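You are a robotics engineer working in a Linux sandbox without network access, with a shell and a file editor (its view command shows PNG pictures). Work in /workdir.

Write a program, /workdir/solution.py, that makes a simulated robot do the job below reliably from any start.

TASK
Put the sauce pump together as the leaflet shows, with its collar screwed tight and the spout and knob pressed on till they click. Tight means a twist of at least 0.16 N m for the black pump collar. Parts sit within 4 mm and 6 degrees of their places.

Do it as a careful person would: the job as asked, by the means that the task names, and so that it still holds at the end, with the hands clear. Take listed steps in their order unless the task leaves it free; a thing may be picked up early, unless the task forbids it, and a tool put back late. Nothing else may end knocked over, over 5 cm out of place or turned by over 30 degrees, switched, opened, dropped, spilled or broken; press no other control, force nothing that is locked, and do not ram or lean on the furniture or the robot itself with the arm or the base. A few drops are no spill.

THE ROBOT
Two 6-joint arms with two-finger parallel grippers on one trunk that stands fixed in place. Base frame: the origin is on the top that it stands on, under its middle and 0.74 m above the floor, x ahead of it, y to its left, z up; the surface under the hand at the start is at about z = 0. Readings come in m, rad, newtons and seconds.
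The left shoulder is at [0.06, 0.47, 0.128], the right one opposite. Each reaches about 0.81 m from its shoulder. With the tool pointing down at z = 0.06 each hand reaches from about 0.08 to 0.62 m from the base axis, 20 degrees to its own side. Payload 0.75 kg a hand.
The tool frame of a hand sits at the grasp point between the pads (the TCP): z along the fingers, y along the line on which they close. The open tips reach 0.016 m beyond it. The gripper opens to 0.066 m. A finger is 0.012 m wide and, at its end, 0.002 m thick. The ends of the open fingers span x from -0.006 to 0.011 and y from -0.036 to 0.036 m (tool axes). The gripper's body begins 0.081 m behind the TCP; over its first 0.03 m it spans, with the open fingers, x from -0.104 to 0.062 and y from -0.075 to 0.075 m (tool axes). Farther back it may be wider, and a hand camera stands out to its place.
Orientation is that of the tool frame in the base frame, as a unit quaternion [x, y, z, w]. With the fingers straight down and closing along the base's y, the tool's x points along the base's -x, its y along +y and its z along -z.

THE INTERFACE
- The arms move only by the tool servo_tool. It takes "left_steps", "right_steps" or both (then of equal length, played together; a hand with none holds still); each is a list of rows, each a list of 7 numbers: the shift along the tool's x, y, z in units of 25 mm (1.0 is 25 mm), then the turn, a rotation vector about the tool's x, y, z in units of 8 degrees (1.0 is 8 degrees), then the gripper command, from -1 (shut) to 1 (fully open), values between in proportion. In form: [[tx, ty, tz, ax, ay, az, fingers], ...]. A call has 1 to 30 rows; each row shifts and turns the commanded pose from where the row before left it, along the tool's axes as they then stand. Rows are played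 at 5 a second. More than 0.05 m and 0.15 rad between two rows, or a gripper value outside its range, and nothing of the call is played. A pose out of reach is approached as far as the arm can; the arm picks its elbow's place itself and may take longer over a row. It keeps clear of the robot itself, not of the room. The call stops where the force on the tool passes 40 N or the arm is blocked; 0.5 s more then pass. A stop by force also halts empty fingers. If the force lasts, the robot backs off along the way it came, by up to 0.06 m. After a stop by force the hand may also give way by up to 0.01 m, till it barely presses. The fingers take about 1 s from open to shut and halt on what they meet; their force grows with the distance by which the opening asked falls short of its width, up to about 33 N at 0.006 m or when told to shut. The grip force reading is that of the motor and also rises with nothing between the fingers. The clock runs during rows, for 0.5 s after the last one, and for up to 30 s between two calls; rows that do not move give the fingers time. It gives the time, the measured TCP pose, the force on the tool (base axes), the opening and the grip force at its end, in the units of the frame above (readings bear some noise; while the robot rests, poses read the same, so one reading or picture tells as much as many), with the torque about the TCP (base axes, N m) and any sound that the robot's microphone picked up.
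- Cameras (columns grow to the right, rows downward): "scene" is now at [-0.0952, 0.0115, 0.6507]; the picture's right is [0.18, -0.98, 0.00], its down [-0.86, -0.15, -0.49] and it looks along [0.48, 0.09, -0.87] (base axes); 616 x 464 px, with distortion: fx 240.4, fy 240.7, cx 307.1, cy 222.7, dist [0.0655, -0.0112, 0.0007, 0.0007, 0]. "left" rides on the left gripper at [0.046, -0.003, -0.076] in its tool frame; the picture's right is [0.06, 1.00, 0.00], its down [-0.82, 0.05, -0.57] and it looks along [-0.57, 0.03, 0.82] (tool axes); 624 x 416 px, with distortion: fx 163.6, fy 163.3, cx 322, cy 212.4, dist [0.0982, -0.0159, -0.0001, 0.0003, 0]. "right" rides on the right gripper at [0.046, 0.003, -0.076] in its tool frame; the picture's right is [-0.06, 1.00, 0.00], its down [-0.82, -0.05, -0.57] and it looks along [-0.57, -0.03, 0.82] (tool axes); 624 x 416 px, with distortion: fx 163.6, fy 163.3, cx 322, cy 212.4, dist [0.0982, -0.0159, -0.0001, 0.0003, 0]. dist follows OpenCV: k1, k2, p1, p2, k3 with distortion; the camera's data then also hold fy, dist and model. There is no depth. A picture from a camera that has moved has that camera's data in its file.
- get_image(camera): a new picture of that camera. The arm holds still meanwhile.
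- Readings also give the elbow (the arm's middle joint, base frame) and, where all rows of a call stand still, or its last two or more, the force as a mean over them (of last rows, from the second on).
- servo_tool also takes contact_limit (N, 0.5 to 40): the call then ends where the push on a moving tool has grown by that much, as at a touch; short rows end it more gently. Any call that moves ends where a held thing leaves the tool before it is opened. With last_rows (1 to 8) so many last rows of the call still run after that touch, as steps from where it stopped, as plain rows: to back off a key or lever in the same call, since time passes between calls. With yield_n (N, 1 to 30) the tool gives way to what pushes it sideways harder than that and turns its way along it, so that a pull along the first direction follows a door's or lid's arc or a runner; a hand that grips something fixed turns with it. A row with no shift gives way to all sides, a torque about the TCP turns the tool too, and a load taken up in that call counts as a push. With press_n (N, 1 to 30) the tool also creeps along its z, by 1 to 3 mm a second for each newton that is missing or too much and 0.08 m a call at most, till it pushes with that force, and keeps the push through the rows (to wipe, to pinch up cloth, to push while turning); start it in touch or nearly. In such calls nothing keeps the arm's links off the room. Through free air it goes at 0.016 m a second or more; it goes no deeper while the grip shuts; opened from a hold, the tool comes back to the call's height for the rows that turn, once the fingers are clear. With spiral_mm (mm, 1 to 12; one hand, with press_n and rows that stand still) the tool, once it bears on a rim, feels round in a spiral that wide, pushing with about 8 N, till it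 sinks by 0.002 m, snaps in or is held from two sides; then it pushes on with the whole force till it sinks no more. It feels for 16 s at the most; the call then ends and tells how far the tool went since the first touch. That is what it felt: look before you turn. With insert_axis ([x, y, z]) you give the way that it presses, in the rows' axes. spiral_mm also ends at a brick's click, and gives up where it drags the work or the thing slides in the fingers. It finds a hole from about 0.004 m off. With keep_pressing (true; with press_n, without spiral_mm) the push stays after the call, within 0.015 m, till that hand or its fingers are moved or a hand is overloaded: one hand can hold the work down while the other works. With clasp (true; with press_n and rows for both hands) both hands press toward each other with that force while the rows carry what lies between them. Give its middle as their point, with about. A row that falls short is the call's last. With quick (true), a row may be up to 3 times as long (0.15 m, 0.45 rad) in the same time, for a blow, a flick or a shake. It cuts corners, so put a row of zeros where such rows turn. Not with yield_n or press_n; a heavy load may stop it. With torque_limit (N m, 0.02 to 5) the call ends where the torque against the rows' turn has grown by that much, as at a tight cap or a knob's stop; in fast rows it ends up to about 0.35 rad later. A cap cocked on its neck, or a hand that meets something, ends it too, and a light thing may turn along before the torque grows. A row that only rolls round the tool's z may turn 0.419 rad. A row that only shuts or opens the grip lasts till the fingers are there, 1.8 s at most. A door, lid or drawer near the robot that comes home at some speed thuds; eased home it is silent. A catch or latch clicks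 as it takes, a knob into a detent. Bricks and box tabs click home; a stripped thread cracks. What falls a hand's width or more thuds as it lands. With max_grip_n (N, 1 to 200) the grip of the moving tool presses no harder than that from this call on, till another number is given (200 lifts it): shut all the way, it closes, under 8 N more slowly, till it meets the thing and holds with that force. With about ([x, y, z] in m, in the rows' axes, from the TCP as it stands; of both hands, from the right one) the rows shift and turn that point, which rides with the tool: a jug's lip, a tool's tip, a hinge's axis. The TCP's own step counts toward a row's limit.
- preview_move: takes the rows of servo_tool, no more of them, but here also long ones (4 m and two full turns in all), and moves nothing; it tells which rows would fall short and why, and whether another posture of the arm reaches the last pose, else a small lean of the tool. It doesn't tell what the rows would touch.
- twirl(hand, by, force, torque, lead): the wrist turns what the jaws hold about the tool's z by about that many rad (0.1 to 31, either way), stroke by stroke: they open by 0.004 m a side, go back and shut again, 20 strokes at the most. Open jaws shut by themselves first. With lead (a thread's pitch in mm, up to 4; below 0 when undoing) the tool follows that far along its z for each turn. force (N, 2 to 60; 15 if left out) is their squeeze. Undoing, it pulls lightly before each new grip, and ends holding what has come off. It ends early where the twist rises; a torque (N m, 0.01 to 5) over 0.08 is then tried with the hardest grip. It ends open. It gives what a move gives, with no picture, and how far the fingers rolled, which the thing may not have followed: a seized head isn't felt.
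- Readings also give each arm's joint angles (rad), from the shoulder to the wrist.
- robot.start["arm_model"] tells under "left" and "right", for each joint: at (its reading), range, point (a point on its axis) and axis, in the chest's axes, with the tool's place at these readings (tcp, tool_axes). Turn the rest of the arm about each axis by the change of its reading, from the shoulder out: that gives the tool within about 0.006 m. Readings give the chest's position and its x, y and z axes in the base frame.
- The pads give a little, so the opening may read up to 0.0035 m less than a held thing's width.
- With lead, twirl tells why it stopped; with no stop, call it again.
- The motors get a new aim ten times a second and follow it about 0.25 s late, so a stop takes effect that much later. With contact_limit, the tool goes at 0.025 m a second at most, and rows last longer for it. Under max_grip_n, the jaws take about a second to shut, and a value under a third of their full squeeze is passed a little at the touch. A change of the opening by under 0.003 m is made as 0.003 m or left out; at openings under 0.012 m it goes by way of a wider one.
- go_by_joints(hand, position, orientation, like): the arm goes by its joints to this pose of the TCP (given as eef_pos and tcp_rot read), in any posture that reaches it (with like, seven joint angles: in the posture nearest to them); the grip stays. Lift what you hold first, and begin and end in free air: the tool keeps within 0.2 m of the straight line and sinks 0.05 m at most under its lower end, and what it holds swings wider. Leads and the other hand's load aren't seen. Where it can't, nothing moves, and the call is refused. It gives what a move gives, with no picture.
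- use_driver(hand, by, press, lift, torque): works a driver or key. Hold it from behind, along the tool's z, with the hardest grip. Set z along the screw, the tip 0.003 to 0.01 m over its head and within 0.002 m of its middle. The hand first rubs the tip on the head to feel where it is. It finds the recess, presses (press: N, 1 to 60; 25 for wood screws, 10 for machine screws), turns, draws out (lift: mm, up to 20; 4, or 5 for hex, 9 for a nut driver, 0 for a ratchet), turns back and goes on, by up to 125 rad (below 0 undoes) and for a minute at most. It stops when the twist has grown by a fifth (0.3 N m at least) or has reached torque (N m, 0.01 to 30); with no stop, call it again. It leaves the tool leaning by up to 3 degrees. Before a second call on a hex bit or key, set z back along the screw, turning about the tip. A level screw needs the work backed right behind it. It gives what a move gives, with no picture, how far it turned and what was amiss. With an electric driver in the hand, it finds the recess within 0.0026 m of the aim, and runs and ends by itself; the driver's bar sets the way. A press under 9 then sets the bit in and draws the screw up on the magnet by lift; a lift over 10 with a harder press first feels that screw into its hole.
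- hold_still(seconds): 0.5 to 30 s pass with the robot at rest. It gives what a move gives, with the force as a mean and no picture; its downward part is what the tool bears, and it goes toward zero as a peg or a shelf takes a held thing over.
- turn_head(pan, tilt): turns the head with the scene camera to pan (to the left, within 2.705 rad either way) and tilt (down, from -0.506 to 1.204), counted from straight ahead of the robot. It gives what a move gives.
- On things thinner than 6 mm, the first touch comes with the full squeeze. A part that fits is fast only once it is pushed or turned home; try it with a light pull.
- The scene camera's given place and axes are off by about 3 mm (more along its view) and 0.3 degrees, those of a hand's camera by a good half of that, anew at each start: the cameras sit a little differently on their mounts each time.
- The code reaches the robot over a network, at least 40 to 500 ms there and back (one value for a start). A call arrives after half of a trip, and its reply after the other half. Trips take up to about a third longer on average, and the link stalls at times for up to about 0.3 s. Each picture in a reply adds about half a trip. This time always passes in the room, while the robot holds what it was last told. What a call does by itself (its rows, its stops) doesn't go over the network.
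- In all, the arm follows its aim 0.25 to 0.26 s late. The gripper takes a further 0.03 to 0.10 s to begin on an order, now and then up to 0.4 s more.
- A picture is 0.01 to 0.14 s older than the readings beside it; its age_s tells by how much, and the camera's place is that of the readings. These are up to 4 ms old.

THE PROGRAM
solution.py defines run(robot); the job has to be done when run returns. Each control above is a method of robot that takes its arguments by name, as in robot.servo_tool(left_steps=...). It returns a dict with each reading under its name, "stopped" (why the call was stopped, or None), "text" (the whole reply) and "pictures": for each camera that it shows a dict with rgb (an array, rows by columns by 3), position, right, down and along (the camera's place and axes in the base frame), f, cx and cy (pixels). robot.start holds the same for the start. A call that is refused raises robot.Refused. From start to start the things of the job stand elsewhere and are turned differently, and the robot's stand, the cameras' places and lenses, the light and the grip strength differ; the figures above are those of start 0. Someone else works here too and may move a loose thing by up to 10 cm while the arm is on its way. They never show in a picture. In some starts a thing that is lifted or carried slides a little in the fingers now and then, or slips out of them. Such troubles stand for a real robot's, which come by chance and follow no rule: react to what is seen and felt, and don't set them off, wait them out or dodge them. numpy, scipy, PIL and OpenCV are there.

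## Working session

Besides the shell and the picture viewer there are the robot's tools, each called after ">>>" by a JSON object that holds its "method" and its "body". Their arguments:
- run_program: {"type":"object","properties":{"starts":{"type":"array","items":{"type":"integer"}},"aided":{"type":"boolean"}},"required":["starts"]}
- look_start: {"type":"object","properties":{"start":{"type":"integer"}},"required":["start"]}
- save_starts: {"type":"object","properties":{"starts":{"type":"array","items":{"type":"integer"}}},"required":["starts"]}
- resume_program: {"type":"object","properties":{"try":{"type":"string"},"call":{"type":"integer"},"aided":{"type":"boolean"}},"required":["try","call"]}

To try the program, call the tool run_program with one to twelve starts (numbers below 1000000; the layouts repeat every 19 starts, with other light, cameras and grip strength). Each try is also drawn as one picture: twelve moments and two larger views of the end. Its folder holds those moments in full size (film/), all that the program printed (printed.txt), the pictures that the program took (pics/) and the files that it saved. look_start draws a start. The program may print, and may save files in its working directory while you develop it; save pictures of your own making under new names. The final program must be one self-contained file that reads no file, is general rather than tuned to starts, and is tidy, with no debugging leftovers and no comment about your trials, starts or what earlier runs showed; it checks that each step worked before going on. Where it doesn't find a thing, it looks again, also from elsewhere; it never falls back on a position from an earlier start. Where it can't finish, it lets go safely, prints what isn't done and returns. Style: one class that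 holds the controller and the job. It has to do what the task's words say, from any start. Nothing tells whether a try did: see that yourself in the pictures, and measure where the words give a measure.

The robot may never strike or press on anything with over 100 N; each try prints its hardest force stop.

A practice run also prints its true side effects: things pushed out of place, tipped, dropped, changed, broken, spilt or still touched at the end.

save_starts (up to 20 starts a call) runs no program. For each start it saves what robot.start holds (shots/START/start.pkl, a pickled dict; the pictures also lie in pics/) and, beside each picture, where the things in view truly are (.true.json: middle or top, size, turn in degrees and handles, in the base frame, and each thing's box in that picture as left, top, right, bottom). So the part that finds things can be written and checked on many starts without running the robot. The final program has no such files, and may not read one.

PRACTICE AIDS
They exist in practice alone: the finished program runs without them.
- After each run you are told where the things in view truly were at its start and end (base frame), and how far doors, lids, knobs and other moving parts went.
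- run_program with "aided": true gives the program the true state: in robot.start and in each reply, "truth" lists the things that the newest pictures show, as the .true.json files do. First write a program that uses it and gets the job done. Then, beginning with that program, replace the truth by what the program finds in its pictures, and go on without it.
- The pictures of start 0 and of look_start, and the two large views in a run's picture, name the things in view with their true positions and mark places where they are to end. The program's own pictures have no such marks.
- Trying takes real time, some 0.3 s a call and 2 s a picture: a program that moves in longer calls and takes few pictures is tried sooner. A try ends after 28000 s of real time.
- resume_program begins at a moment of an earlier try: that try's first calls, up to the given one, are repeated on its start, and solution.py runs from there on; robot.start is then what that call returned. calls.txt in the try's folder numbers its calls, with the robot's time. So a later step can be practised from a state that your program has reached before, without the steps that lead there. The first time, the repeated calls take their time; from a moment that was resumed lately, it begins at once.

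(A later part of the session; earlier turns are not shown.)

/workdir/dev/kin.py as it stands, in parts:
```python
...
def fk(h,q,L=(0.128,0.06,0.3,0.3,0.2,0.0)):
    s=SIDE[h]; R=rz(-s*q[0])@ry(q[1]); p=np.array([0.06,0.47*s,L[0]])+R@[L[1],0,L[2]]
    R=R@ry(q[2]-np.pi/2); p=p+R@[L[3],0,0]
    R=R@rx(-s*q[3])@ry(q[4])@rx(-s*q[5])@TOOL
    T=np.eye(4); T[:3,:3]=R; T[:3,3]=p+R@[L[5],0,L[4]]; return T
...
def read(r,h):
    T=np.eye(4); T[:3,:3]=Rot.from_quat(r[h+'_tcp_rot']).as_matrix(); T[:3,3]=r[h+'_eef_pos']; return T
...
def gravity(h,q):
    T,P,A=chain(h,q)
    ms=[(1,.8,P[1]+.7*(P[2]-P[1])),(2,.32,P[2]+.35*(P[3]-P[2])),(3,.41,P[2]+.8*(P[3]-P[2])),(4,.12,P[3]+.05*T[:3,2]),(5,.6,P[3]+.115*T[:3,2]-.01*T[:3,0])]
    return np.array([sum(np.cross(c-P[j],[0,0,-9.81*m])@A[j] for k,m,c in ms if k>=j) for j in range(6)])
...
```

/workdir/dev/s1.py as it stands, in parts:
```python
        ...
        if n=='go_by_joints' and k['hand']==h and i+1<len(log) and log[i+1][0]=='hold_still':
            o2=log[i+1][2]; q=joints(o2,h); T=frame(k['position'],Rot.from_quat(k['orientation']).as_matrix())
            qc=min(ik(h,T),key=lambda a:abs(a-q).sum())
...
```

View /workdir/runs/004_start4/film.png

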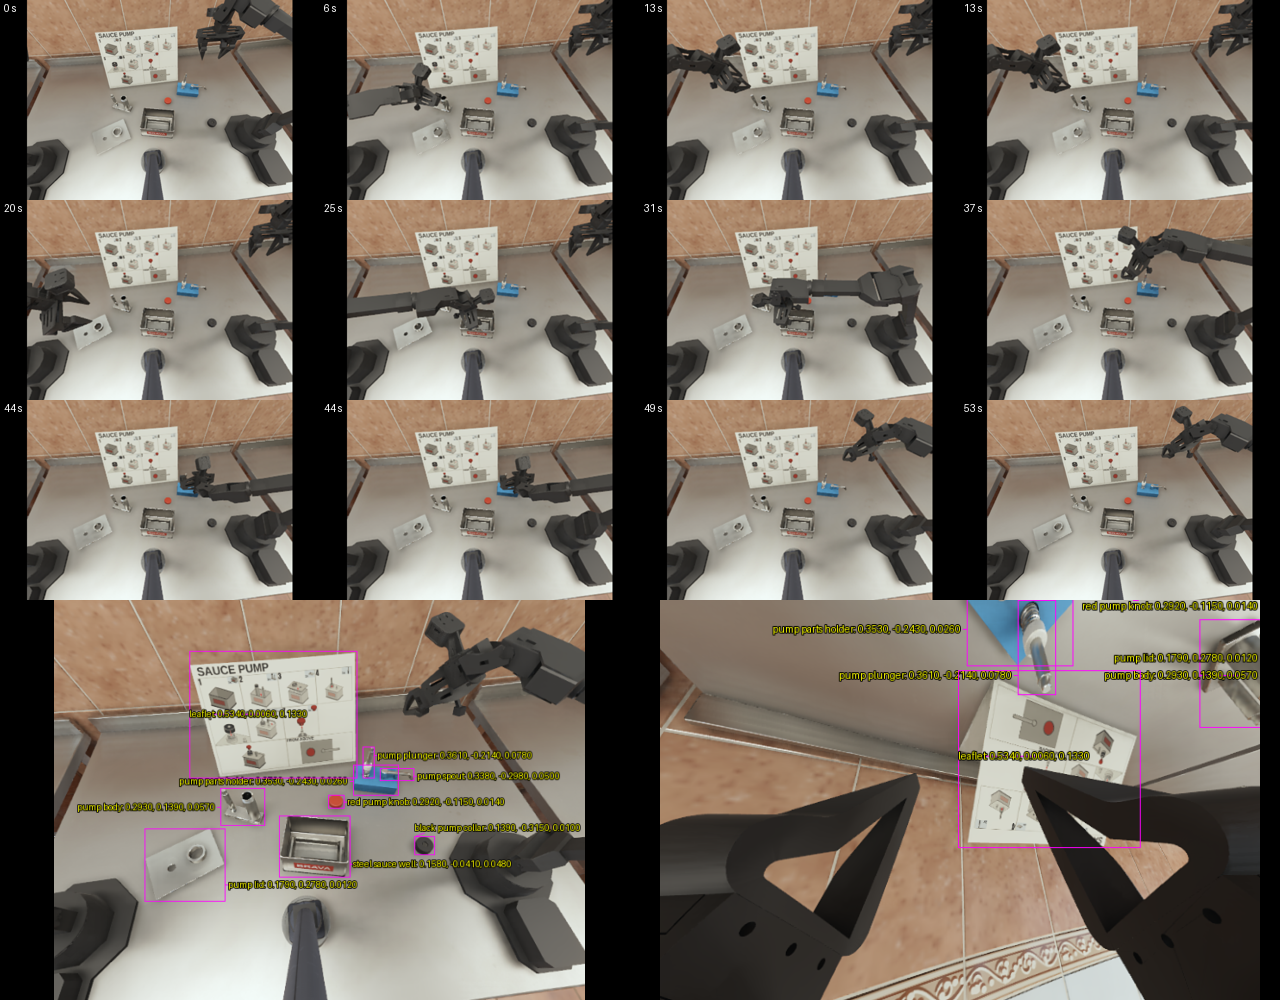

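```bash
mkdir -p /workdir/src; cd /workdir; cat > src/a_base.py <<'E'
"""Assemble the sauce pump: body into the well, then lid, plunger, collar, spout and knob.

The parts are found by fitting edge models to the pictures. One Kalman filter holds the places of
the parts and the errors of the arms and cameras, so that every picture also calibrates the arms.
Lengths are in metres, but the tables of shapes are in millimetres. Poses are 4 x 4 matrices.
"""
from types import SimpleNamespace as Bag

import cv2
import numpy as np
from scipy.spatial.transform import Rotation

MM = 0.001
DEG = np.pi / 180
UP = np.array([0.0, 0.0, 1.0])

# ---------------------------------------------------------------------------------------- poses


def frame(place=(0, 0, 0), axes=None):
    pose = np.eye(4)
    pose[:3, 3] = place
    if axes is not None:
        pose[:3, :3] = axes
    return pose


def turn(axis, angle):
    """Rotation matrix about the x (0), y (1) or z (2) axis."""
    matrix = np.eye(3)
    a, b = (axis + 1) % 3, (axis + 2) % 3
    matrix[a, a] = matrix[b, b] = np.cos(angle)
    matrix[b, a] = np.sin(angle)
    matrix[a, b] = -matrix[b, a]
    return matrix


def twist(six):
    return frame(six[:3], cv2.Rodrigues(np.array(six[3:], float))[0])


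def untwist(pose):
    return np.r_[pose[:3, 3], Rotation.from_matrix(pose[:3, :3]).as_rotvec()]


def inverse(pose):
    return frame(-pose[:3, 3] @ pose[:3, :3], pose[:3, :3].T)


def mapped(pose, points):
    return points @ pose[:3, :3].T + pose[:3, 3]


def shifted(pose, by):
    return frame(pose[:3, 3] + by, pose[:3, :3])


def between(a, b, share):
    step = untwist(inverse(a) @ b)
    return a @ twist(step * share)


def adjoint(pose):
    """Maps a small motion in the pose's own axes to one about the base frame's origin."""
    axes = pose[:3, :3]
    return np.block([[axes, np.cross(pose[:3, 3], axes.T).T], [np.zeros((3, 3)), axes]])


def yaw_of(pose):
    return np.arctan2(pose[1, 0] - pose[0, 1], pose[0, 0] + pose[1, 1])


def lean_of(pose):
    return np.arccos(np.clip(pose[2, 2], -1, 1))


def wrapped(angle):
    return (angle + np.pi) % (2 * np.pi) - np.pi


def pointing(heading, tilt):
    """Tool axes: fingers down but tilted toward the heading, the camera looking that way too."""
    return turn(2, heading) @ turn(1, np.pi - tilt)


def spread(shift, angle):
    """Standard deviations of a pose, from millimetres and degrees (one value or three of each)."""
    return np.r_[np.broadcast_to(shift, 3) * MM, np.broadcast_to(angle, 3) * DEG]


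# ----------------------------------------------------------------------------------------- arms

SIDE = {"left": 1, "right": -1}
SHOULDER = {hand: np.array([0.06, 0.47 * side, 0.128]) for hand, side in SIDE.items()}
UPPER_ARM, FOREARM, HAND = np.array([0.06, 0.0, 0.3]), 0.3, 0.2
LOWEST = np.array([-2.2, -1.6, 0.42, -2.6, 0.25, -2.98])
HIGHEST = np.array([2.2, 1.15, 2.95, 2.6, 2.12, 2.98])
FULL_OPENING = 0.066


def chain(hand, joints):
    """The tool's pose, a point on each joint's axis, and these axes."""
    side, shoulder = SIDE[hand], SHOULDER[hand]
    waist = turn(2, -side * joints[0])
    elbow = shoulder + waist @ turn(1, joints[1]) @ UPPER_ARM
    forearm = waist @ turn(1, joints[1] + joints[2] - np.pi / 2)
    wrist = elbow + FOREARM * forearm[:, 0]
    rolled = forearm @ turn(0, -side * joints[3])
    axes = rolled @ turn(1, joints[4] + np.pi / 2) @ turn(2, -side * joints[5])
    return (frame(wrist + HAND * axes[:, 2], axes),
            np.array([shoulder, shoulder, elbow, wrist, wrist, wrist]),
            np.array([-side * UP, waist[:, 1], waist[:, 1], -side * forearm[:, 0], rolled[:, 1],
                      -side * axes[:, 2]]))


def solve(hand, pose, slack=0.0):
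    """Joint angles for a tool pose (elbow up, wrist bent down), or None where it is out of range."""
    side, upper = SIDE[hand], np.linalg.norm(UPPER_ARM)
    wrist = pose[:3, 3] - HAND * pose[:3, 2] - SHOULDER[hand]
    span = np.linalg.norm(wrist)
    if not 0.05 < span < upper + FOREARM:
        return None
    heading, crank = np.arctan2(wrist[1], wrist[0]), np.arctan2(UPPER_ARM[0], UPPER_ARM[2])
    shoulder = (np.arccos(wrist[2] / span) - crank
                - np.arccos((upper ** 2 + span ** 2 - FOREARM ** 2) / (2 * upper * span)))
    elbow = crank + np.arccos((span ** 2 - upper ** 2 - FOREARM ** 2) / (2 * upper * FOREARM))
    rest = ((turn(2, heading) @ turn(1, shoulder + elbow - np.pi / 2)).T
            @ pose[:3, :3] @ turn(1, -np.pi / 2))
    joints = np.array([-side * heading, shoulder, elbow, -side * np.arctan2(rest[1, 0], -rest[2, 0]),
                       np.arccos(np.clip(rest[0, 0], -1, 1)), -side * np.arctan2(rest[0, 1], rest[0, 2])])
    give = slack * np.array([1, 1, 3, 3, 2, 1])
    return joints if np.all(joints > LOWEST - give) and np.all(joints < HIGHEST + give) else None


def weight_torques(hand, joints, load):
    """The torque that gravity puts on each joint, with a load (kg) in the fingers."""
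    tool, points, axes = chain(hand, joints)
    shoulder, elbow, wrist = points[1:4]
    masses = np.array([0.8, 0.32, 0.41, 0.12, 0.6 + load])
    centres = np.array([shoulder + 0.7 * (elbow - shoulder), elbow + 0.35 * (wrist - elbow),
                        elbow + 0.8 * (wrist - elbow), wrist + 0.05 * tool[:3, 2],
                        wrist + (0.069 + 0.22 * load) / masses[4] * tool[:3, 2]])
    arms = centres[None] - points[:, None]
    moments = arms[..., 0] * axes[:, 1:2] - arms[..., 1] * axes[:, :1]
    return 9.81 * (moments * np.triu(np.ones((6, 5)), -1)) @ masses


def servo_offset(hand, joints, load, ways):
    """How far each motor's aim must lie from its joint, against sag and friction, moving these ways."""
    torques = weight_torques(hand, joints, load)
    sag = torques * [0, 0.0028, 0.0023, 0.011, 0.006, 0]
    friction = np.abs(torques) * [0, 0.0014, 0.001, 0, 0, 0] + [0.0007, 0.004, 0.004, 0.0028, 0.0038, 0.0018]
    return ways * friction - sag


E
cat > src/b_shapes.py <<'E'
# --------------------------------------------------------------------------------------- shapes

BARREL_X, RISER_X = -31, 31


def outline(half_x, half_y, z, cut=3):
    return [line for side in (-1, 1) for line in (
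        ((cut - half_x, side * half_y, z), (half_x - cut, side * half_y, z)),
        ((side * half_x, cut - half_y, z), (side * half_x, half_y - cut, z)))]


def corners(half_x, half_y, low, high):
    return [((x, y, low), (x, y, high)) for x in (-half_x, half_x) for y in (-half_y, half_y)]


def circle(radius, z, count, x=0):
    return [(x + radius * np.cos(a), radius * np.sin(a), z) for a in np.arange(count) * 2 * np.pi / count]


def box(low, high):
    """A convex solid as rows of (outward normal, offset)."""
    return np.c_[np.r_[np.eye(3), -np.eye(3)], np.r_[high, np.negative(low)]]


def shape(lines=(), rings=(), posts=(), tubes=(), blocks=(), drums=(), holes=(), spots=(), period=360):
    """A model for the cameras and for keeping clear.

    Edges: lines, rings (x, z, radius), and the outlines of tubes (end, end, radius) and posts.
    Solids: blocks, drums and posts (x, bottom, top, radius), pierced by holes (x, radius).
    Spots: (colour, 1 or -1 for present or absent, points). The shape repeats after period degrees.
    """
    tubes = [*tubes, *(((x, 0, low), (x, 0, high), radius) for x, low, high, radius in posts)]
    return Bag(lines=np.reshape(lines, (-1, 2, 3)) * MM, rings=np.reshape(rings, (-1, 3)) * MM,
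               tubes=[(np.array(a) * MM, np.array(b) * MM, radius * MM) for a, b, radius in tubes],
               blocks=[block * [1, 1, 1, MM] for block in blocks],
               drums=np.reshape([*drums, *posts], (-1, 4)) * MM, holes=np.reshape(holes, (-1, 2)) * MM,
               spots=[(colour, sign, np.array(points) * MM) for colour, sign, points in spots],
               period=period * DEG)


SHAPES = {
    "well": shape(
        lines=outline(72.6, 50, 95, 5) + outline(74.2, 51.4, 0, 5) + corners(73, 50.5, 12, 88),
        blocks=[box((72.5, -52.5, 0), (75, 52.5, 95)), box((-75, -52.5, 0), (-72.5, 52.5, 95)),
                box((-75, 50, 0), (75, 52.5, 95)), box((-75, -52.5, 0), (75, -50, 95)),
                box((-75, -52.5, 0), (75, 52.5, 5))],
        spots=[("red", 1, [(x, y, z) for x in (-36, 0, 36) for y in (-53, 53) for z in (41, 66)]),
               ("blue", -1, [(x, y, 20) for x in (-40, 40) for y in (-20, 20)])],
        period=180),
    "body": shape(
        lines=outline(52, 18, 11.5) + outline(52, 18, 0),
        rings=[(BARREL_X, 114, 10.9), (BARREL_X, 113.5, 14.6), (RISER_X, 113, 5.3)],
        posts=[(BARREL_X, 12, 102, 14.8), (RISER_X, 12, 102, 7.1), (RISER_X, 102, 113, 5.3)],
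        blocks=[box((-52, -18, 0), (52, 18, 12))], drums=[(BARREL_X, 102, 113.5, 14.6)],
        spots=[("dark", 1, circle(4, 114, 4, BARREL_X))]),
    "lid": shape(
        lines=outline(78, 55.5, 10.3),
        rings=[(BARREL_X, 24, 21.5), (BARREL_X, 24, 15.5), (BARREL_X, 10.3, 21.5), (RISER_X, 10.3, 8.4)],
        blocks=[box((-78, -55.5, 8), (78, 55.5, 10.3))], drums=[(BARREL_X, 8, 24, 21.5)],
        holes=[(BARREL_X, 15.5), (RISER_X, 8.4)],
        spots=[("plain", 1, [(x, y, 10.5) for x in (-62, 5, 58) for y in (-38, 38)] + [(58, 0, 10.5)])]),
    "plunger": shape(
        rings=[(0, 61.5, 11.2), (0, 76.8, 11.2), (0, 144, 3.2)],
        posts=[(0, 61.5, 76.8, 11.2), (0, 77, 134, 5.5), (0, 134, 144, 3.2)], drums=[(0, 0, 61.5, 9.5)],
        spots=[("plain", 1, [(0, 0, 145)])], period=0),
    "collar": shape(
        rings=[(0, 0, 20.3), (0, 19.5, 20.3)], posts=[(0, 0, 19.5, 20.3)], holes=[(0, 6.5)],
        spots=[("dark", 1, circle(14, 20, 6)), ("dark", -1, circle(33, 8, 8)), ("red", -1, circle(8, 20, 3)),
               ("blue", -1, circle(8, 20, 3))],
        period=0),
    "spout": shape(
        rings=[(0, 27.5, 9.5), (0, 0, 9.5)], posts=[(0, 0, 27.5, 9.5)],
        tubes=[((10, 0, 22.5), (60, 0, 22.5), 4.4)],
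        blocks=[box((9, -4, 18.5), (68, 4, 26.5)), box((68, -4, 2), (84, 4, 22))]),
    "knob": shape(
        rings=[(0, 15.2, 19.2), (0, 26.2, 19.2)], posts=[(0, 15.2, 26.2, 19.2), (0, 0, 15.2, 10.5)],
        spots=[("red", 1, circle(13, 28, 6)), ("red", -1, circle(33, 15, 8))], period=0),
    "holder": shape(
        lines=outline(60, 35, 33.4) + outline(60, 35, 0) + corners(60, 35, 2, 31),
        blocks=[box((-60, -35, 0), (60, 35, 33.6)), box((50, -8, 33), (58, 8, 52))],
        spots=[("blue", 1, [(x, y, 34) for x in (-50, -10, 45) for y in (-26, 26)])]),
    "leaflet": shape(
        lines=[((-205, -96, 1), (205, -96, 1)), ((-205, 94, 264), (205, 94, 264)),
               ((-210, -94, 4), (-210, 92, 261)), ((210, -94, 4), (210, 92, 261))],
        blocks=[np.r_[box((-210, -96, 0), (210, 96, 265)), [[0, -0.811, 0.585, 78]]]],
        spots=[("bright", 1, [(x, -97 + 190 * s, 3 + 263 * s) for x in (-190, -100, 0, 100, 190)
                              for s in (0.08, 0.3, 0.6, 0.85)])]),
    "stand": shape(
        blocks=[box((-220, y - 55, 0), (-20, y + 55, 45)) for y in (-470, 470)]
        + [box((-40, y - 100, 0), (160, y + 100, 15)) for y in (-470, 470)]
        + [box((-5, y - 65, 0), (125, y + 65, 90)) for y in (-470, 470)],
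        drums=[(0, 0, 15, 55), (0, 0, 100, 42), (-15, 100, 200, 42), (-30, 200, 300, 42),
               (-45, 300, 400, 45), (-60, 400, 520, 48)]),
}

# The +y finger with the jaws shut, in the tool frame: its blade and its knuckle as convex hulls,
# and the edges of it that the hand's camera sees against the table.
FINGER_HULLS = [
    np.array([(7, 0, 16.5), (-3, 0, 16.5), (7, 2, 16.5), (-19, 6.8, -58), (18.5, 5.6, -38),
              (18, 24, -42), (-19, 24, -58)]) * MM,
    np.array([(x, y, z) for y in (6.3, 24.5) for x, z in
              ((18.5, -39), (25, -44), (28, -49), (28, -56), (19, -78), (-15, -60), (-15, -85))]) * MM]
FINGER_EDGES = np.array([((7, 0, 16.5), (-3, 0, 16.5)), ((-3.5, 0.2, 14), (-14, 4.6, -35)),
                         ((7.3, 2.6, 15), (11.5, 11, -7))]) * MM
# Balls (x, y, z, radius) that enclose a finger, and the rest of the hand.
FINGER_BALLS = np.array([(x, y, z, radius) for z, y, radius, xs in (
    (15, 1.2, 1.5, (-3, 2, 7)), (8, 2.5, 2.5, (-3, 2, 7)), (0, 4, 3.5, (-4, 2, 8)), (-10, 6.5, 5, (-4, 8)),
    (-22, 9.5, 7, (-5, 9)), (-36, 13, 9, (-6, 11)), (-52, 16, 11, (-8, 5, 18)), (-70, 16, 12, (-8, 12)))
    for x in xs]) * MM
HAND_BALLS = np.array([(x, y, -97, 18) for x in (-18, 18) for y in (-60, -30, 0, 30, 60)]
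                      + [(48, 0, -80, 15), (-50, 0, -112, 24), (-80, 0, -106, 27), (0, 0, -135, 38),
                         (0, 0, -175, 40)]) * MM


def edge_points(model, eye, count):
    """Points on a model's edges as seen from eye (in its frame), count for each stretch of edge,
    and the step from each point to the next."""
    ends = list(model.lines)
    for a, b, radius in model.tubes:
        along = (b - a) / np.linalg.norm(b - a)
        out = eye - a - along * ((eye - a) @ along) + 1e-9
        near = min(radius / np.linalg.norm(out), 0.999)
        out /= np.linalg.norm(out)
        across = np.cross(along, out) * np.sqrt(1 - near ** 2)
        ends += [np.array([a, b]) + radius * (near * out + side * across) for side in (-1, 1)]
    ends = np.reshape(ends, (-1, 2, 3))
    steps = np.repeat((ends[:, 1] - ends[:, 0]) / count, count, axis=0)
    points = np.repeat(ends[:, 0], count, axis=0) + steps * np.tile(np.arange(count) + 0.5, len(ends))[:, None]
    angles = (np.arange(4 * count) + 0.5) * np.pi / (2 * count)
    round_ = np.c_[np.cos(angles), np.sin(angles), 0 * angles]
    return (np.vstack([points] + [(x, 0, z) + radius * round_ for x, z, radius in model.rings]),
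            np.vstack([steps] + [np.cross(UP, round_) * radius * np.pi / (2 * count) for *_, radius in model.rings]))


def blocked(model, points, eye, skin=0.0004):
    """Whether the model's solids stand between each point and the eye (all in its frame)."""
    ray = eye - points + 1e-10
    hidden = np.zeros(len(points), bool)

    def radius_at(share, x):
        return np.hypot(points[:, 0] + share * ray[:, 0] - x, points[:, 1] + share * ray[:, 1])

    def through_solid(enter, leave):
        hit = enter < leave
        for x, radius in model.holes:
            hit &= np.maximum(radius_at(enter, x), radius_at(leave, x)) > radius + skin
        return hit

    for block in model.blocks:
        rate = ray @ block[:, :3].T
        share = (block[:, 3] - skin - points @ block[:, :3].T) / rate
        hidden |= through_solid(np.where(rate < 0, share, 0).max(1), np.where(rate > 0, share, 1).min(1))
    for x, low, high, radius in model.drums:
        caps = (np.array([[low + skin], [high - skin]]) - points[:, 2]) / ray[:, 2]
        enter, leave = caps.min(0).clip(0), np.minimum(caps.max(0), 1)
        nearest = -((points[:, 0] - x) * ray[:, 0] + points[:, 1] * ray[:, 1]) / (ray[:, :2] ** 2).sum(1)
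        hidden |= through_solid(enter, leave) & (radius_at(nearest.clip(enter, leave), x) < radius - skin)
    return hidden


def clearance(model, points):
    """A lower bound on each point's distance from the model's solids (points in its frame)."""
    gaps = [(points @ block[:, :3].T - block[:, 3]).max(1) for block in model.blocks]
    gaps += [np.maximum(np.hypot(points[:, 0] - x, points[:, 1]) - radius,
                        np.maximum(low - points[:, 2], points[:, 2] - high))
             for x, low, high, radius in model.drums]
    return np.min(gaps, axis=0)


def skin_points(model):
    """Points all over a model's surface, to test its clearance from other things."""
    points = [edge_points(model, eye, 7)[0] for eye in np.eye(3)[:2]]
    points += [circle(radius, z, 8, x) for x, low, high, radius in model.drums for z in (low, high)]
    points += [[(x, y, z) for x in (block[0, 3], -block[3, 3]) for y in (block[1, 3], -block[4, 3])
                for z in (block[2, 3], -block[5, 3])] for block in model.blocks]
    points = np.vstack(points)
    return points[np.unique(np.round(points / 0.008), axis=0, return_index=True)[1]]


def arm_balls(hand, tool, joints, opening):
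    """Balls that enclose the fingers, the hand and the arm, in the base frame."""
    finger = FINGER_BALLS + [0, opening / 2, 0, 0]
    balls = np.vstack([finger, finger * [1, -1, 1, 1], HAND_BALLS])
    balls[:, :3] = mapped(tool, balls[:, :3])
    shoulder, elbow, wrist = chain(hand, joints)[1][1:4]
    links = np.vstack([np.linspace(wrist, elbow, 8), np.linspace(elbow, shoulder, 7)[1:-1]])
    return np.vstack([balls, np.c_[links, [0.045, 0.045, 0.04, 0.03, 0.03, 0.035, 0.045, 0.05] + [0.05] * 5]])


# ------------------------------------------------------------------------------------- pictures


def picture(camera, data):
    """A picture with what the edge and colour tests need, and the camera's pose as it is read."""
    rgb = data["rgb"].astype(np.float32)
    left, _, right = np.linalg.svd(np.c_[data["right"], data["down"], data["along"]])
    return Bag(camera=camera, rgb=rgb, tones=16 * np.sqrt(rgb + 6), read=frame(data["position"], left @ right),
               focal=np.array([data["f"], data.get("fy", data["f"])]), centre=np.array([data["cx"], data["cy"]]),
               lens=np.array(data.get("dist", np.zeros(5))), mask=np.zeros(rgb.shape[:2], np.uint8), maps={})


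def pixels(view, points):
    """Where points in the camera's frame show in the picture."""
    flat = points[..., :2] / np.maximum(points[..., 2:], 0.002)
    x, y = flat[..., 0], flat[..., 1]
    square = np.minimum(x * x + y * y, 5.3)
    k1, k2, p1, p2 = view.lens[:4]
    scale = 1 + square * (k1 + k2 * square) + 2 * (p1 * y + p2 * x).clip(-0.01, 0.01)
    return np.stack([x * scale + p2 * square, y * scale + p1 * square], -1) * view.focal + view.centre


def sample(image, places, blend=cv2.INTER_LINEAR, outside=0.0):
    """The image's values at an array of pixel places."""
    count = places.size // 2
    grid = np.zeros((-(-count // 1024) * 1024, 2), np.float32)
    grid[:count] = places.reshape(-1, 2).clip(-9999, 9999)
    values = cv2.remap(image, grid.reshape(-1, 1024, 2), None, blend, borderValue=(outside,) * 4)
    return values.reshape(len(grid), -1)[:count].reshape(places.shape[:-1] + image.shape[2:])


def finger_mask(view, mount, opening):
    """Marks the pixels that a hand's own fingers and body cover."""
    mask = np.zeros_like(view.mask)
    share = np.linspace(0, 1, 20)[:, None]
    for side in (-1, 1):
        for hull in FINGER_HULLS:
            points = mapped(inverse(mount), (hull + [0, opening / 2, 0]) * [1, side, 1])
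            rim = cv2.convexHull((points[:, :2] / np.maximum(points[:, 2:], 0.004)).astype(np.float32))
            rim = (rim * (1 - share) + np.roll(rim, -1, axis=0) * share).reshape(-1, 2)
            cv2.fillPoly(mask, [pixels(view, np.c_[rim, np.ones(len(rim))]).round().astype(np.int32)], 1)
    mask[int(view.centre[1] + 1.1 * view.focal[1]):] = 1
    return cv2.dilate(mask, np.ones((5, 5), np.uint8))


def colour_map(view, colour):
    """From -1 (surely not) to 1 (surely) for each pixel."""
    if colour not in view.maps:
        red, green, blue = np.moveaxis(cv2.GaussianBlur(view.rgb, (0, 0), 0.7), 2, 0)
        value = np.maximum(np.maximum(red, green), blue)
        usual = np.percentile(value[view.mask == 0], 65)
        if colour == "plain":
            level = 2 - cv2.morphologyEx(np.sqrt(value), cv2.MORPH_GRADIENT, np.ones((3, 3))) * 2.5
            level = np.minimum(level, (value / usual - 0.5) * 8)
        else:
            level = {"red": ((red - green) / (red + 15) - 0.36) * 10, "blue": ((blue - red) / (blue + 15) - 0.27) * 8,
                     "dark": (0.53 - value / usual) * 9, "bright": (blue / usual - 0.85) * 6}[colour]
        view.maps[colour] = (level.clip(-1, 1) * (view.mask == 0)).astype(np.float32)
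    return view.maps[colour]


def edge_field(view, blur):
    """Blurred edge strength as a vector of twice the edge's angle: clutter cancels out in it."""
    if blur not in view.maps:
        tones = cv2.GaussianBlur(view.tones, (0, 0), 0.6)
        dx, dy = (cv2.Sobel(tones, cv2.CV_32F, *order, scale=0.125) for order in ((1, 0), (0, 1)))
        field = np.dstack([(dx * dx - dy * dy).mean(2), (2 * dx * dy).mean(2)])
        field *= ((view.mask == 0) / (np.linalg.norm(field, axis=2) + 9))[..., None]
        view.maps[blur] = cv2.GaussianBlur(field, (0, 0), blur)
    return view.maps[blur]


def edge_match(view, blur, places, normals):
    field = sample(edge_field(view, blur), places)
    x, y = normals[..., 0], normals[..., 1]
    return field[..., 0] * (x * x - y * y) + field[..., 1] * 2 * x * y


def edge_peaks(view, places, normals, reach):
    """Offsets and weights of the best edges that cross each normal, within reach pixels."""
    offsets = np.arange(-np.ceil(reach) - 1, np.ceil(reach) + 1.1, 0.5)
    line = places[:, None] + offsets[:, None] * normals[:, None]
    aside = 1.2 * normals[:, None, ::-1] * [1, -1]
    tones = sum(sample(view.tones, line + k * aside, cv2.INTER_CUBIC) for k in (-1, 0, 1)) / 3
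    slope = np.sqrt(((tones[:, 2:] - tones[:, :-2]) ** 2).mean(2))
    covered = sample(view.mask, line[:, 1:-1], cv2.INTER_NEAREST, 1) > 0
    before, here, after = slope[:, :-2], slope[:, 1:-1], slope[:, 2:]
    peak = (here > before) & (here >= after) & ~covered[:, :-2] & ~covered[:, 2:]
    where = offsets[2:-2] + peak * 0.25 * (before - after) / np.minimum(before - 2 * here + after, -1e-6)
    weights = peak * here ** 2 / (here ** 2 + 9) * np.sqrt(here / (here + 25))
    best = np.argsort(-weights, axis=1)[:, :6]
    return np.take_along_axis(where, best, 1), np.take_along_axis(weights, best, 1)


def nearest_edges(peaks, offsets, width):
    """The offset of the edge near each expected offset, and how sure it is (0 to 1)."""
    where, weights = peaks
    pull = weights * np.exp(-0.5 * ((where - offsets[:, None]) / width) ** 2)
    total = pull.sum(1)
    return (pull * where).sum(1) / (total + 1e-9), total / (total + 0.08)


E
python3 - <<'E'
import sys,pickle; sys.path.insert(0,'/workdir/dev')
exec(open('/workdir/src/a_base.py').read()); exec(open('/workdir/src/b_shapes.py').read())
import kin
q=np.array([.9,.2,1.5,.4,1.,-.7])
for h in SIDE:
    print(abs(chain(h,q)[0]-kin.fk(h,q)).max(), solve(h,chain(h,q)[0]), abs(chain(h,q)[2]-kin.chain(h,q)[2]).max(), weight_torques(h,q,0).round(2), kin.gravity(h,q).round(2))
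print({n:len(skin_points(m)) for n,m in SHAPES.items()})
E
```

```text
1.1102230246251565e-16 [ 0.9  0.2  1.5  0.4  1.  -0.7] 1.1102230246251565e-16 [ 0.    6.04  3.71 -0.24  0.28 -0.  ] [ 0.    6.08  3.75 -0.26  0.32  0.  ]
1.1102230246251565e-16 [ 0.9  0.2  1.5  0.4  1.  -0.7] 1.1102230246251565e-16 [ 0.    6.04  3.71 -0.24  0.28 -0.  ] [ 0.    6.08  3.75 -0.26  0.32  0.  ]
{'well': 104, 'body': 158, 'lid': 90, 'plunger': 59, 'collar': 36, 'spout': 53, 'knob': 52, 'holder': 84, 'leaflet': 36, 'stand': 144}
```

```bash
cd /workdir && ls -la . src dev runs | head -100 && cat src/a_base.py
```

```text
.:
total 40
drwxr-xr-x  8 agent agent 4096 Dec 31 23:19 .
drwxr-xr-x 22 root  root  4096 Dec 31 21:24 ..
drwxr-xr-x  2 agent agent 4096 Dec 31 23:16 dev
drwxr-xr-x  2 agent agent 4096 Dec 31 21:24 pics
drwxr-xr-x 10 agent agent 4096 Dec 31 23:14 runs
drwxr-xr-x 21 agent agent 4096 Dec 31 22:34 shots
-rw-r--r--  1 agent agent 5612 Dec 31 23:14 solution.py
drwxr-xr-x  2 agent agent 4096 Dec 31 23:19 src
drwxr-xr-x  3 agent agent 4096 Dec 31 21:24 start0

dev:
total 15196
drwxr-xr-x 2 agent agent    4096 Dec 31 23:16 .
drwxr-xr-x 8 agent agent    4096 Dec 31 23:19 ..
-rw-r--r-- 1 agent agent     645 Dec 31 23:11 a.txt
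-rw-r--r-- 1 agent agent    1181 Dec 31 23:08 c1.py
-rw-r--r-- 1 agent agent    3453 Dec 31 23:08 c2.py
-rw-r--r-- 1 agent agent    1846 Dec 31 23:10 c3.py
-rw-r--r-- 1 agent agent    1507 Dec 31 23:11 c4.py
-rw-r--r-- 1 agent agent    1858 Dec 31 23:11 c5.py
-rw-r--r-- 1 agent agent    1348 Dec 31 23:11 dim.json
-rw-r--r-- 1 agent agent     914 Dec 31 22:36 e1.py
-rw-r--r-- 1 agent agent    1529 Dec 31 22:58 e2.py
-rw-r--r-- 1 agent agent    1297 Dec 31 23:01 e3.py
-rw-r--r-- 1 agent agent    1246 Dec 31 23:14 e4.py
-rw-r--r-- 1 agent agent    2376 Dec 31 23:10 kin.py
-rw-r--r-- 1 agent agent    2112 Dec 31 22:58 lib0.py
-rw-r--r-- 1 agent agent 2702207 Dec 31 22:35 m0.png
-rw-r--r-- 1 agent agent 2522278 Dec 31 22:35 m1.png
-rw-r--r-- 1 agent agent 2600370 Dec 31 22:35 m2.png
-rw-r--r-- 1 agent agent 2718812 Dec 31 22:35 m3.png
-rw-r--r-- 1 agent agent 1874049 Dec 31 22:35 m4.png
-rw-r--r-- 1 agent agent     389 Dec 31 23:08 ov.py
-rw-r--r-- 1 agent agent    1116 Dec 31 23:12 s1.py
-rw-r--r-- 1 agent agent     677 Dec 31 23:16 s2.py
-rw-r--r-- 1 agent agent     517 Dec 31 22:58 sheet.py
-rw-r--r-- 1 agent agent     572 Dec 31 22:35 tab.py
-rw-r--r-- 1 agent agent 2114205 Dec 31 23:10 v.png
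-rw-r--r-- 1 agent agent  922788 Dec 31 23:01 v2.png
-rw-r--r-- 1 agent agent   11844 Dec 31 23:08 vis.py

runs:
total 40
drwxr-xr-x 10 agent agent 4096 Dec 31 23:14 .
drwxr-xr-x  8 agent agent 4096 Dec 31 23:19 ..
drwxr-xr-x  3 agent agent 4096 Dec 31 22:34 002_start1
drwxr-xr-x  4 agent agent 4096 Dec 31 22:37 003_start4
drwxr-xr-x  4 agent agent 4096 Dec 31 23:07 004_start4
drwxr-xr-x  4 agent agent 4096 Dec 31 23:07 005_start1
drwxr-xr-x  4 agent agent 4096 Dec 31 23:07 005_start16
drwxr-xr-x  4 agent agent 4096 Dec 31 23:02 005_start3
drwxr-xr-x  4 agent agent 4096 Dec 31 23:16 006_start25
drwxr-xr-x  4 agent agent 4096 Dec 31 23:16 006_start4

src:
total 32
drwxr-xr-x 2 agent agent  4096 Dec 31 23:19 .
drwxr-xr-x 8 agent agent  4096 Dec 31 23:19 ..
-rw-r--r-- 1 agent agent  5914 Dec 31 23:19 a_base.py
-rw-r--r-- 1 agent agent 15990 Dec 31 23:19 b_shapes.py
"""Assemble the sauce pump: body into the well, then lid, plunger, collar, spout and knob.

The parts are found by fitting edge models to the pictures. One Kalman filter holds the places of
the parts and the errors of the arms and cameras, so that every picture also calibrates the arms.
Lengths are in metres, but the tables of shapes are in millimetres. Poses are 4 x 4 matrices.
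"""
from types import SimpleNamespace as Bag

import cv2
import numpy as np
from scipy.spatial.transform import Rotation

MM = 0.001
DEG = np.pi / 180
UP = np.array([0.0, 0.0, 1.0])

# ---------------------------------------------------------------------------------------- poses


def frame(place=(0, 0, 0), axes=None):
    pose = np.eye(4)
    pose[:3, 3] = place
    if axes is not None:
        pose[:3, :3] = axes
    return pose


def turn(axis, angle):
    """Rotation matrix about the x (0), y (1) or z (2) axis."""
    matrix = np.eye(3)
    a, b = (axis + 1) % 3, (axis + 2) % 3
    matrix[a, a] = matrix[b, b] = np.cos(angle)
    matrix[b, a] = np.sin(angle)
    matrix[a, b] = -matrix[b, a]
    return matrix


def twist(six):
    return frame(six[:3], cv2.Rodrigues(np.array(six[3:], float))[0])


def untwist(pose):
    return np.r_[pose[:3, 3], Rotation.from_matrix(pose[:3, :3]).as_rotvec()]


def inverse(pose):
    return frame(-pose[:3, 3] @ pose[:3, :3], pose[:3, :3].T)


def mapped(pose, points):
    return points @ pose[:3, :3].T + pose[:3, 3]


def shifted(pose, by):
    return frame(pose[:3, 3] + by, pose[:3, :3])


def between(a, b, share):
    step = untwist(inverse(a) @ b)
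    return a @ twist(step * share)


def adjoint(pose):
    """Maps a small motion in the pose's own axes to one about the base frame's origin."""
    axes = pose[:3, :3]
    return np.block([[axes, np.cross(pose[:3, 3], axes.T).T], [np.zeros((3, 3)), axes]])


def yaw_of(pose):
    return np.arctan2(pose[1, 0] - pose[0, 1], pose[0, 0] + pose[1, 1])


def lean_of(pose):
    return np.arccos(np.clip(pose[2, 2], -1, 1))


def wrapped(angle):
    return (angle + np.pi) % (2 * np.pi) - np.pi


def pointing(heading, tilt):
    """Tool axes: fingers down but tilted toward the heading, the camera looking that way too."""
    return turn(2, heading) @ turn(1, np.pi - tilt)


def spread(shift, angle):
    """Standard deviations of a pose, from millimetres and degrees (one value or three of each)."""
    return np.r_[np.broadcast_to(shift, 3) * MM, np.broadcast_to(angle, 3) * DEG]


# ----------------------------------------------------------------------------------------- arms

SIDE = {"left": 1, "right": -1}
SHOULDER = {hand: np.array([0.06, 0.47 * side, 0.128]) for hand, side in SIDE.items()}
UPPER_ARM, FOREARM, HAND = np.array([0.06, 0.0, 0.3]), 0.3, 0.2
LOWEST = np.array([-2.2, -1.6, 0.42, -2.6, 0.25, -2.98])
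HIGHEST = np.array([2.2, 1.15, 2.95, 2.6, 2.12, 2.98])
FULL_OPENING = 0.066


def chain(hand, joints):
    """The tool's pose, a point on each joint's axis, and these axes."""
    side, shoulder = SIDE[hand], SHOULDER[hand]
    waist = turn(2, -side * joints[0])
    elbow = shoulder + waist @ turn(1, joints[1]) @ UPPER_ARM
    forearm = waist @ turn(1, joints[1] + joints[2] - np.pi / 2)
    wrist = elbow + FOREARM * forearm[:, 0]
    rolled = forearm @ turn(0, -side * joints[3])
    axes = rolled @ turn(1, joints[4] + np.pi / 2) @ turn(2, -side * joints[5])
    return (frame(wrist + HAND * axes[:, 2], axes),
            np.array([shoulder, shoulder, elbow, wrist, wrist, wrist]),
            np.array([-side * UP, waist[:, 1], waist[:, 1], -side * forearm[:, 0], rolled[:, 1],
                      -side * axes[:, 2]]))


def solve(hand, pose, slack=0.0):
    """Joint angles for a tool pose (elbow up, wrist bent down), or None where it is out of range."""
    side, upper = SIDE[hand], np.linalg.norm(UPPER_ARM)
    wrist = pose[:3, 3] - HAND * pose[:3, 2] - SHOULDER[hand]
    span = np.linalg.norm(wrist)
    if not 0.05 < span < upper + FOREARM:
        return None
    heading, crank = np.arctan2(wrist[1], wrist[0]), np.arctan2(UPPER_ARM[0], UPPER_ARM[2])
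    shoulder = (np.arccos(wrist[2] / span) - crank
                - np.arccos((upper ** 2 + span ** 2 - FOREARM ** 2) / (2 * upper * span)))
    elbow = crank + np.arccos((span ** 2 - upper ** 2 - FOREARM ** 2) / (2 * upper * FOREARM))
    rest = ((turn(2, heading) @ turn(1, shoulder + elbow - np.pi / 2)).T
            @ pose[:3, :3] @ turn(1, -np.pi / 2))
    joints = np.array([-side * heading, shoulder, elbow, -side * np.arctan2(rest[1, 0], -rest[2, 0]),
                       np.arccos(np.clip(rest[0, 0], -1, 1)), -side * np.arctan2(rest[0, 1], rest[0, 2])])
    give = slack * np.array([1, 1, 3, 3, 2, 1])
    return joints if np.all(joints > LOWEST - give) and np.all(joints < HIGHEST + give) else None


def weight_torques(hand, joints, load):
    """The torque that gravity puts on each joint, with a load (kg) in the fingers."""
    tool, points, axes = chain(hand, joints)
    shoulder, elbow, wrist = points[1:4]
    masses = np.array([0.8, 0.32, 0.41, 0.12, 0.6 + load])
    centres = np.array([shoulder + 0.7 * (elbow - shoulder), elbow + 0.35 * (wrist - elbow),
                        elbow + 0.8 * (wrist - elbow), wrist + 0.05 * tool[:3, 2],
                        wrist + (0.069 + 0.22 * load) / masses[4] * tool[:3, 2]])
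    arms = centres[None] - points[:, None]
    moments = arms[..., 0] * axes[:, 1:2] - arms[..., 1] * axes[:, :1]
    return 9.81 * (moments * np.triu(np.ones((6, 5)), -1)) @ masses


def servo_offset(hand, joints, load, ways):
    """How far each motor's aim must lie from its joint, against sag and friction, moving these ways."""
    torques = weight_torques(hand, joints, load)
    sag = torques * [0, 0.0028, 0.0023, 0.011, 0.006, 0]
    friction = np.abs(torques) * [0, 0.0014, 0.001, 0, 0, 0] + [0.0007, 0.004, 0.004, 0.0028, 0.0038, 0.0018]
    return ways * friction - sag
```

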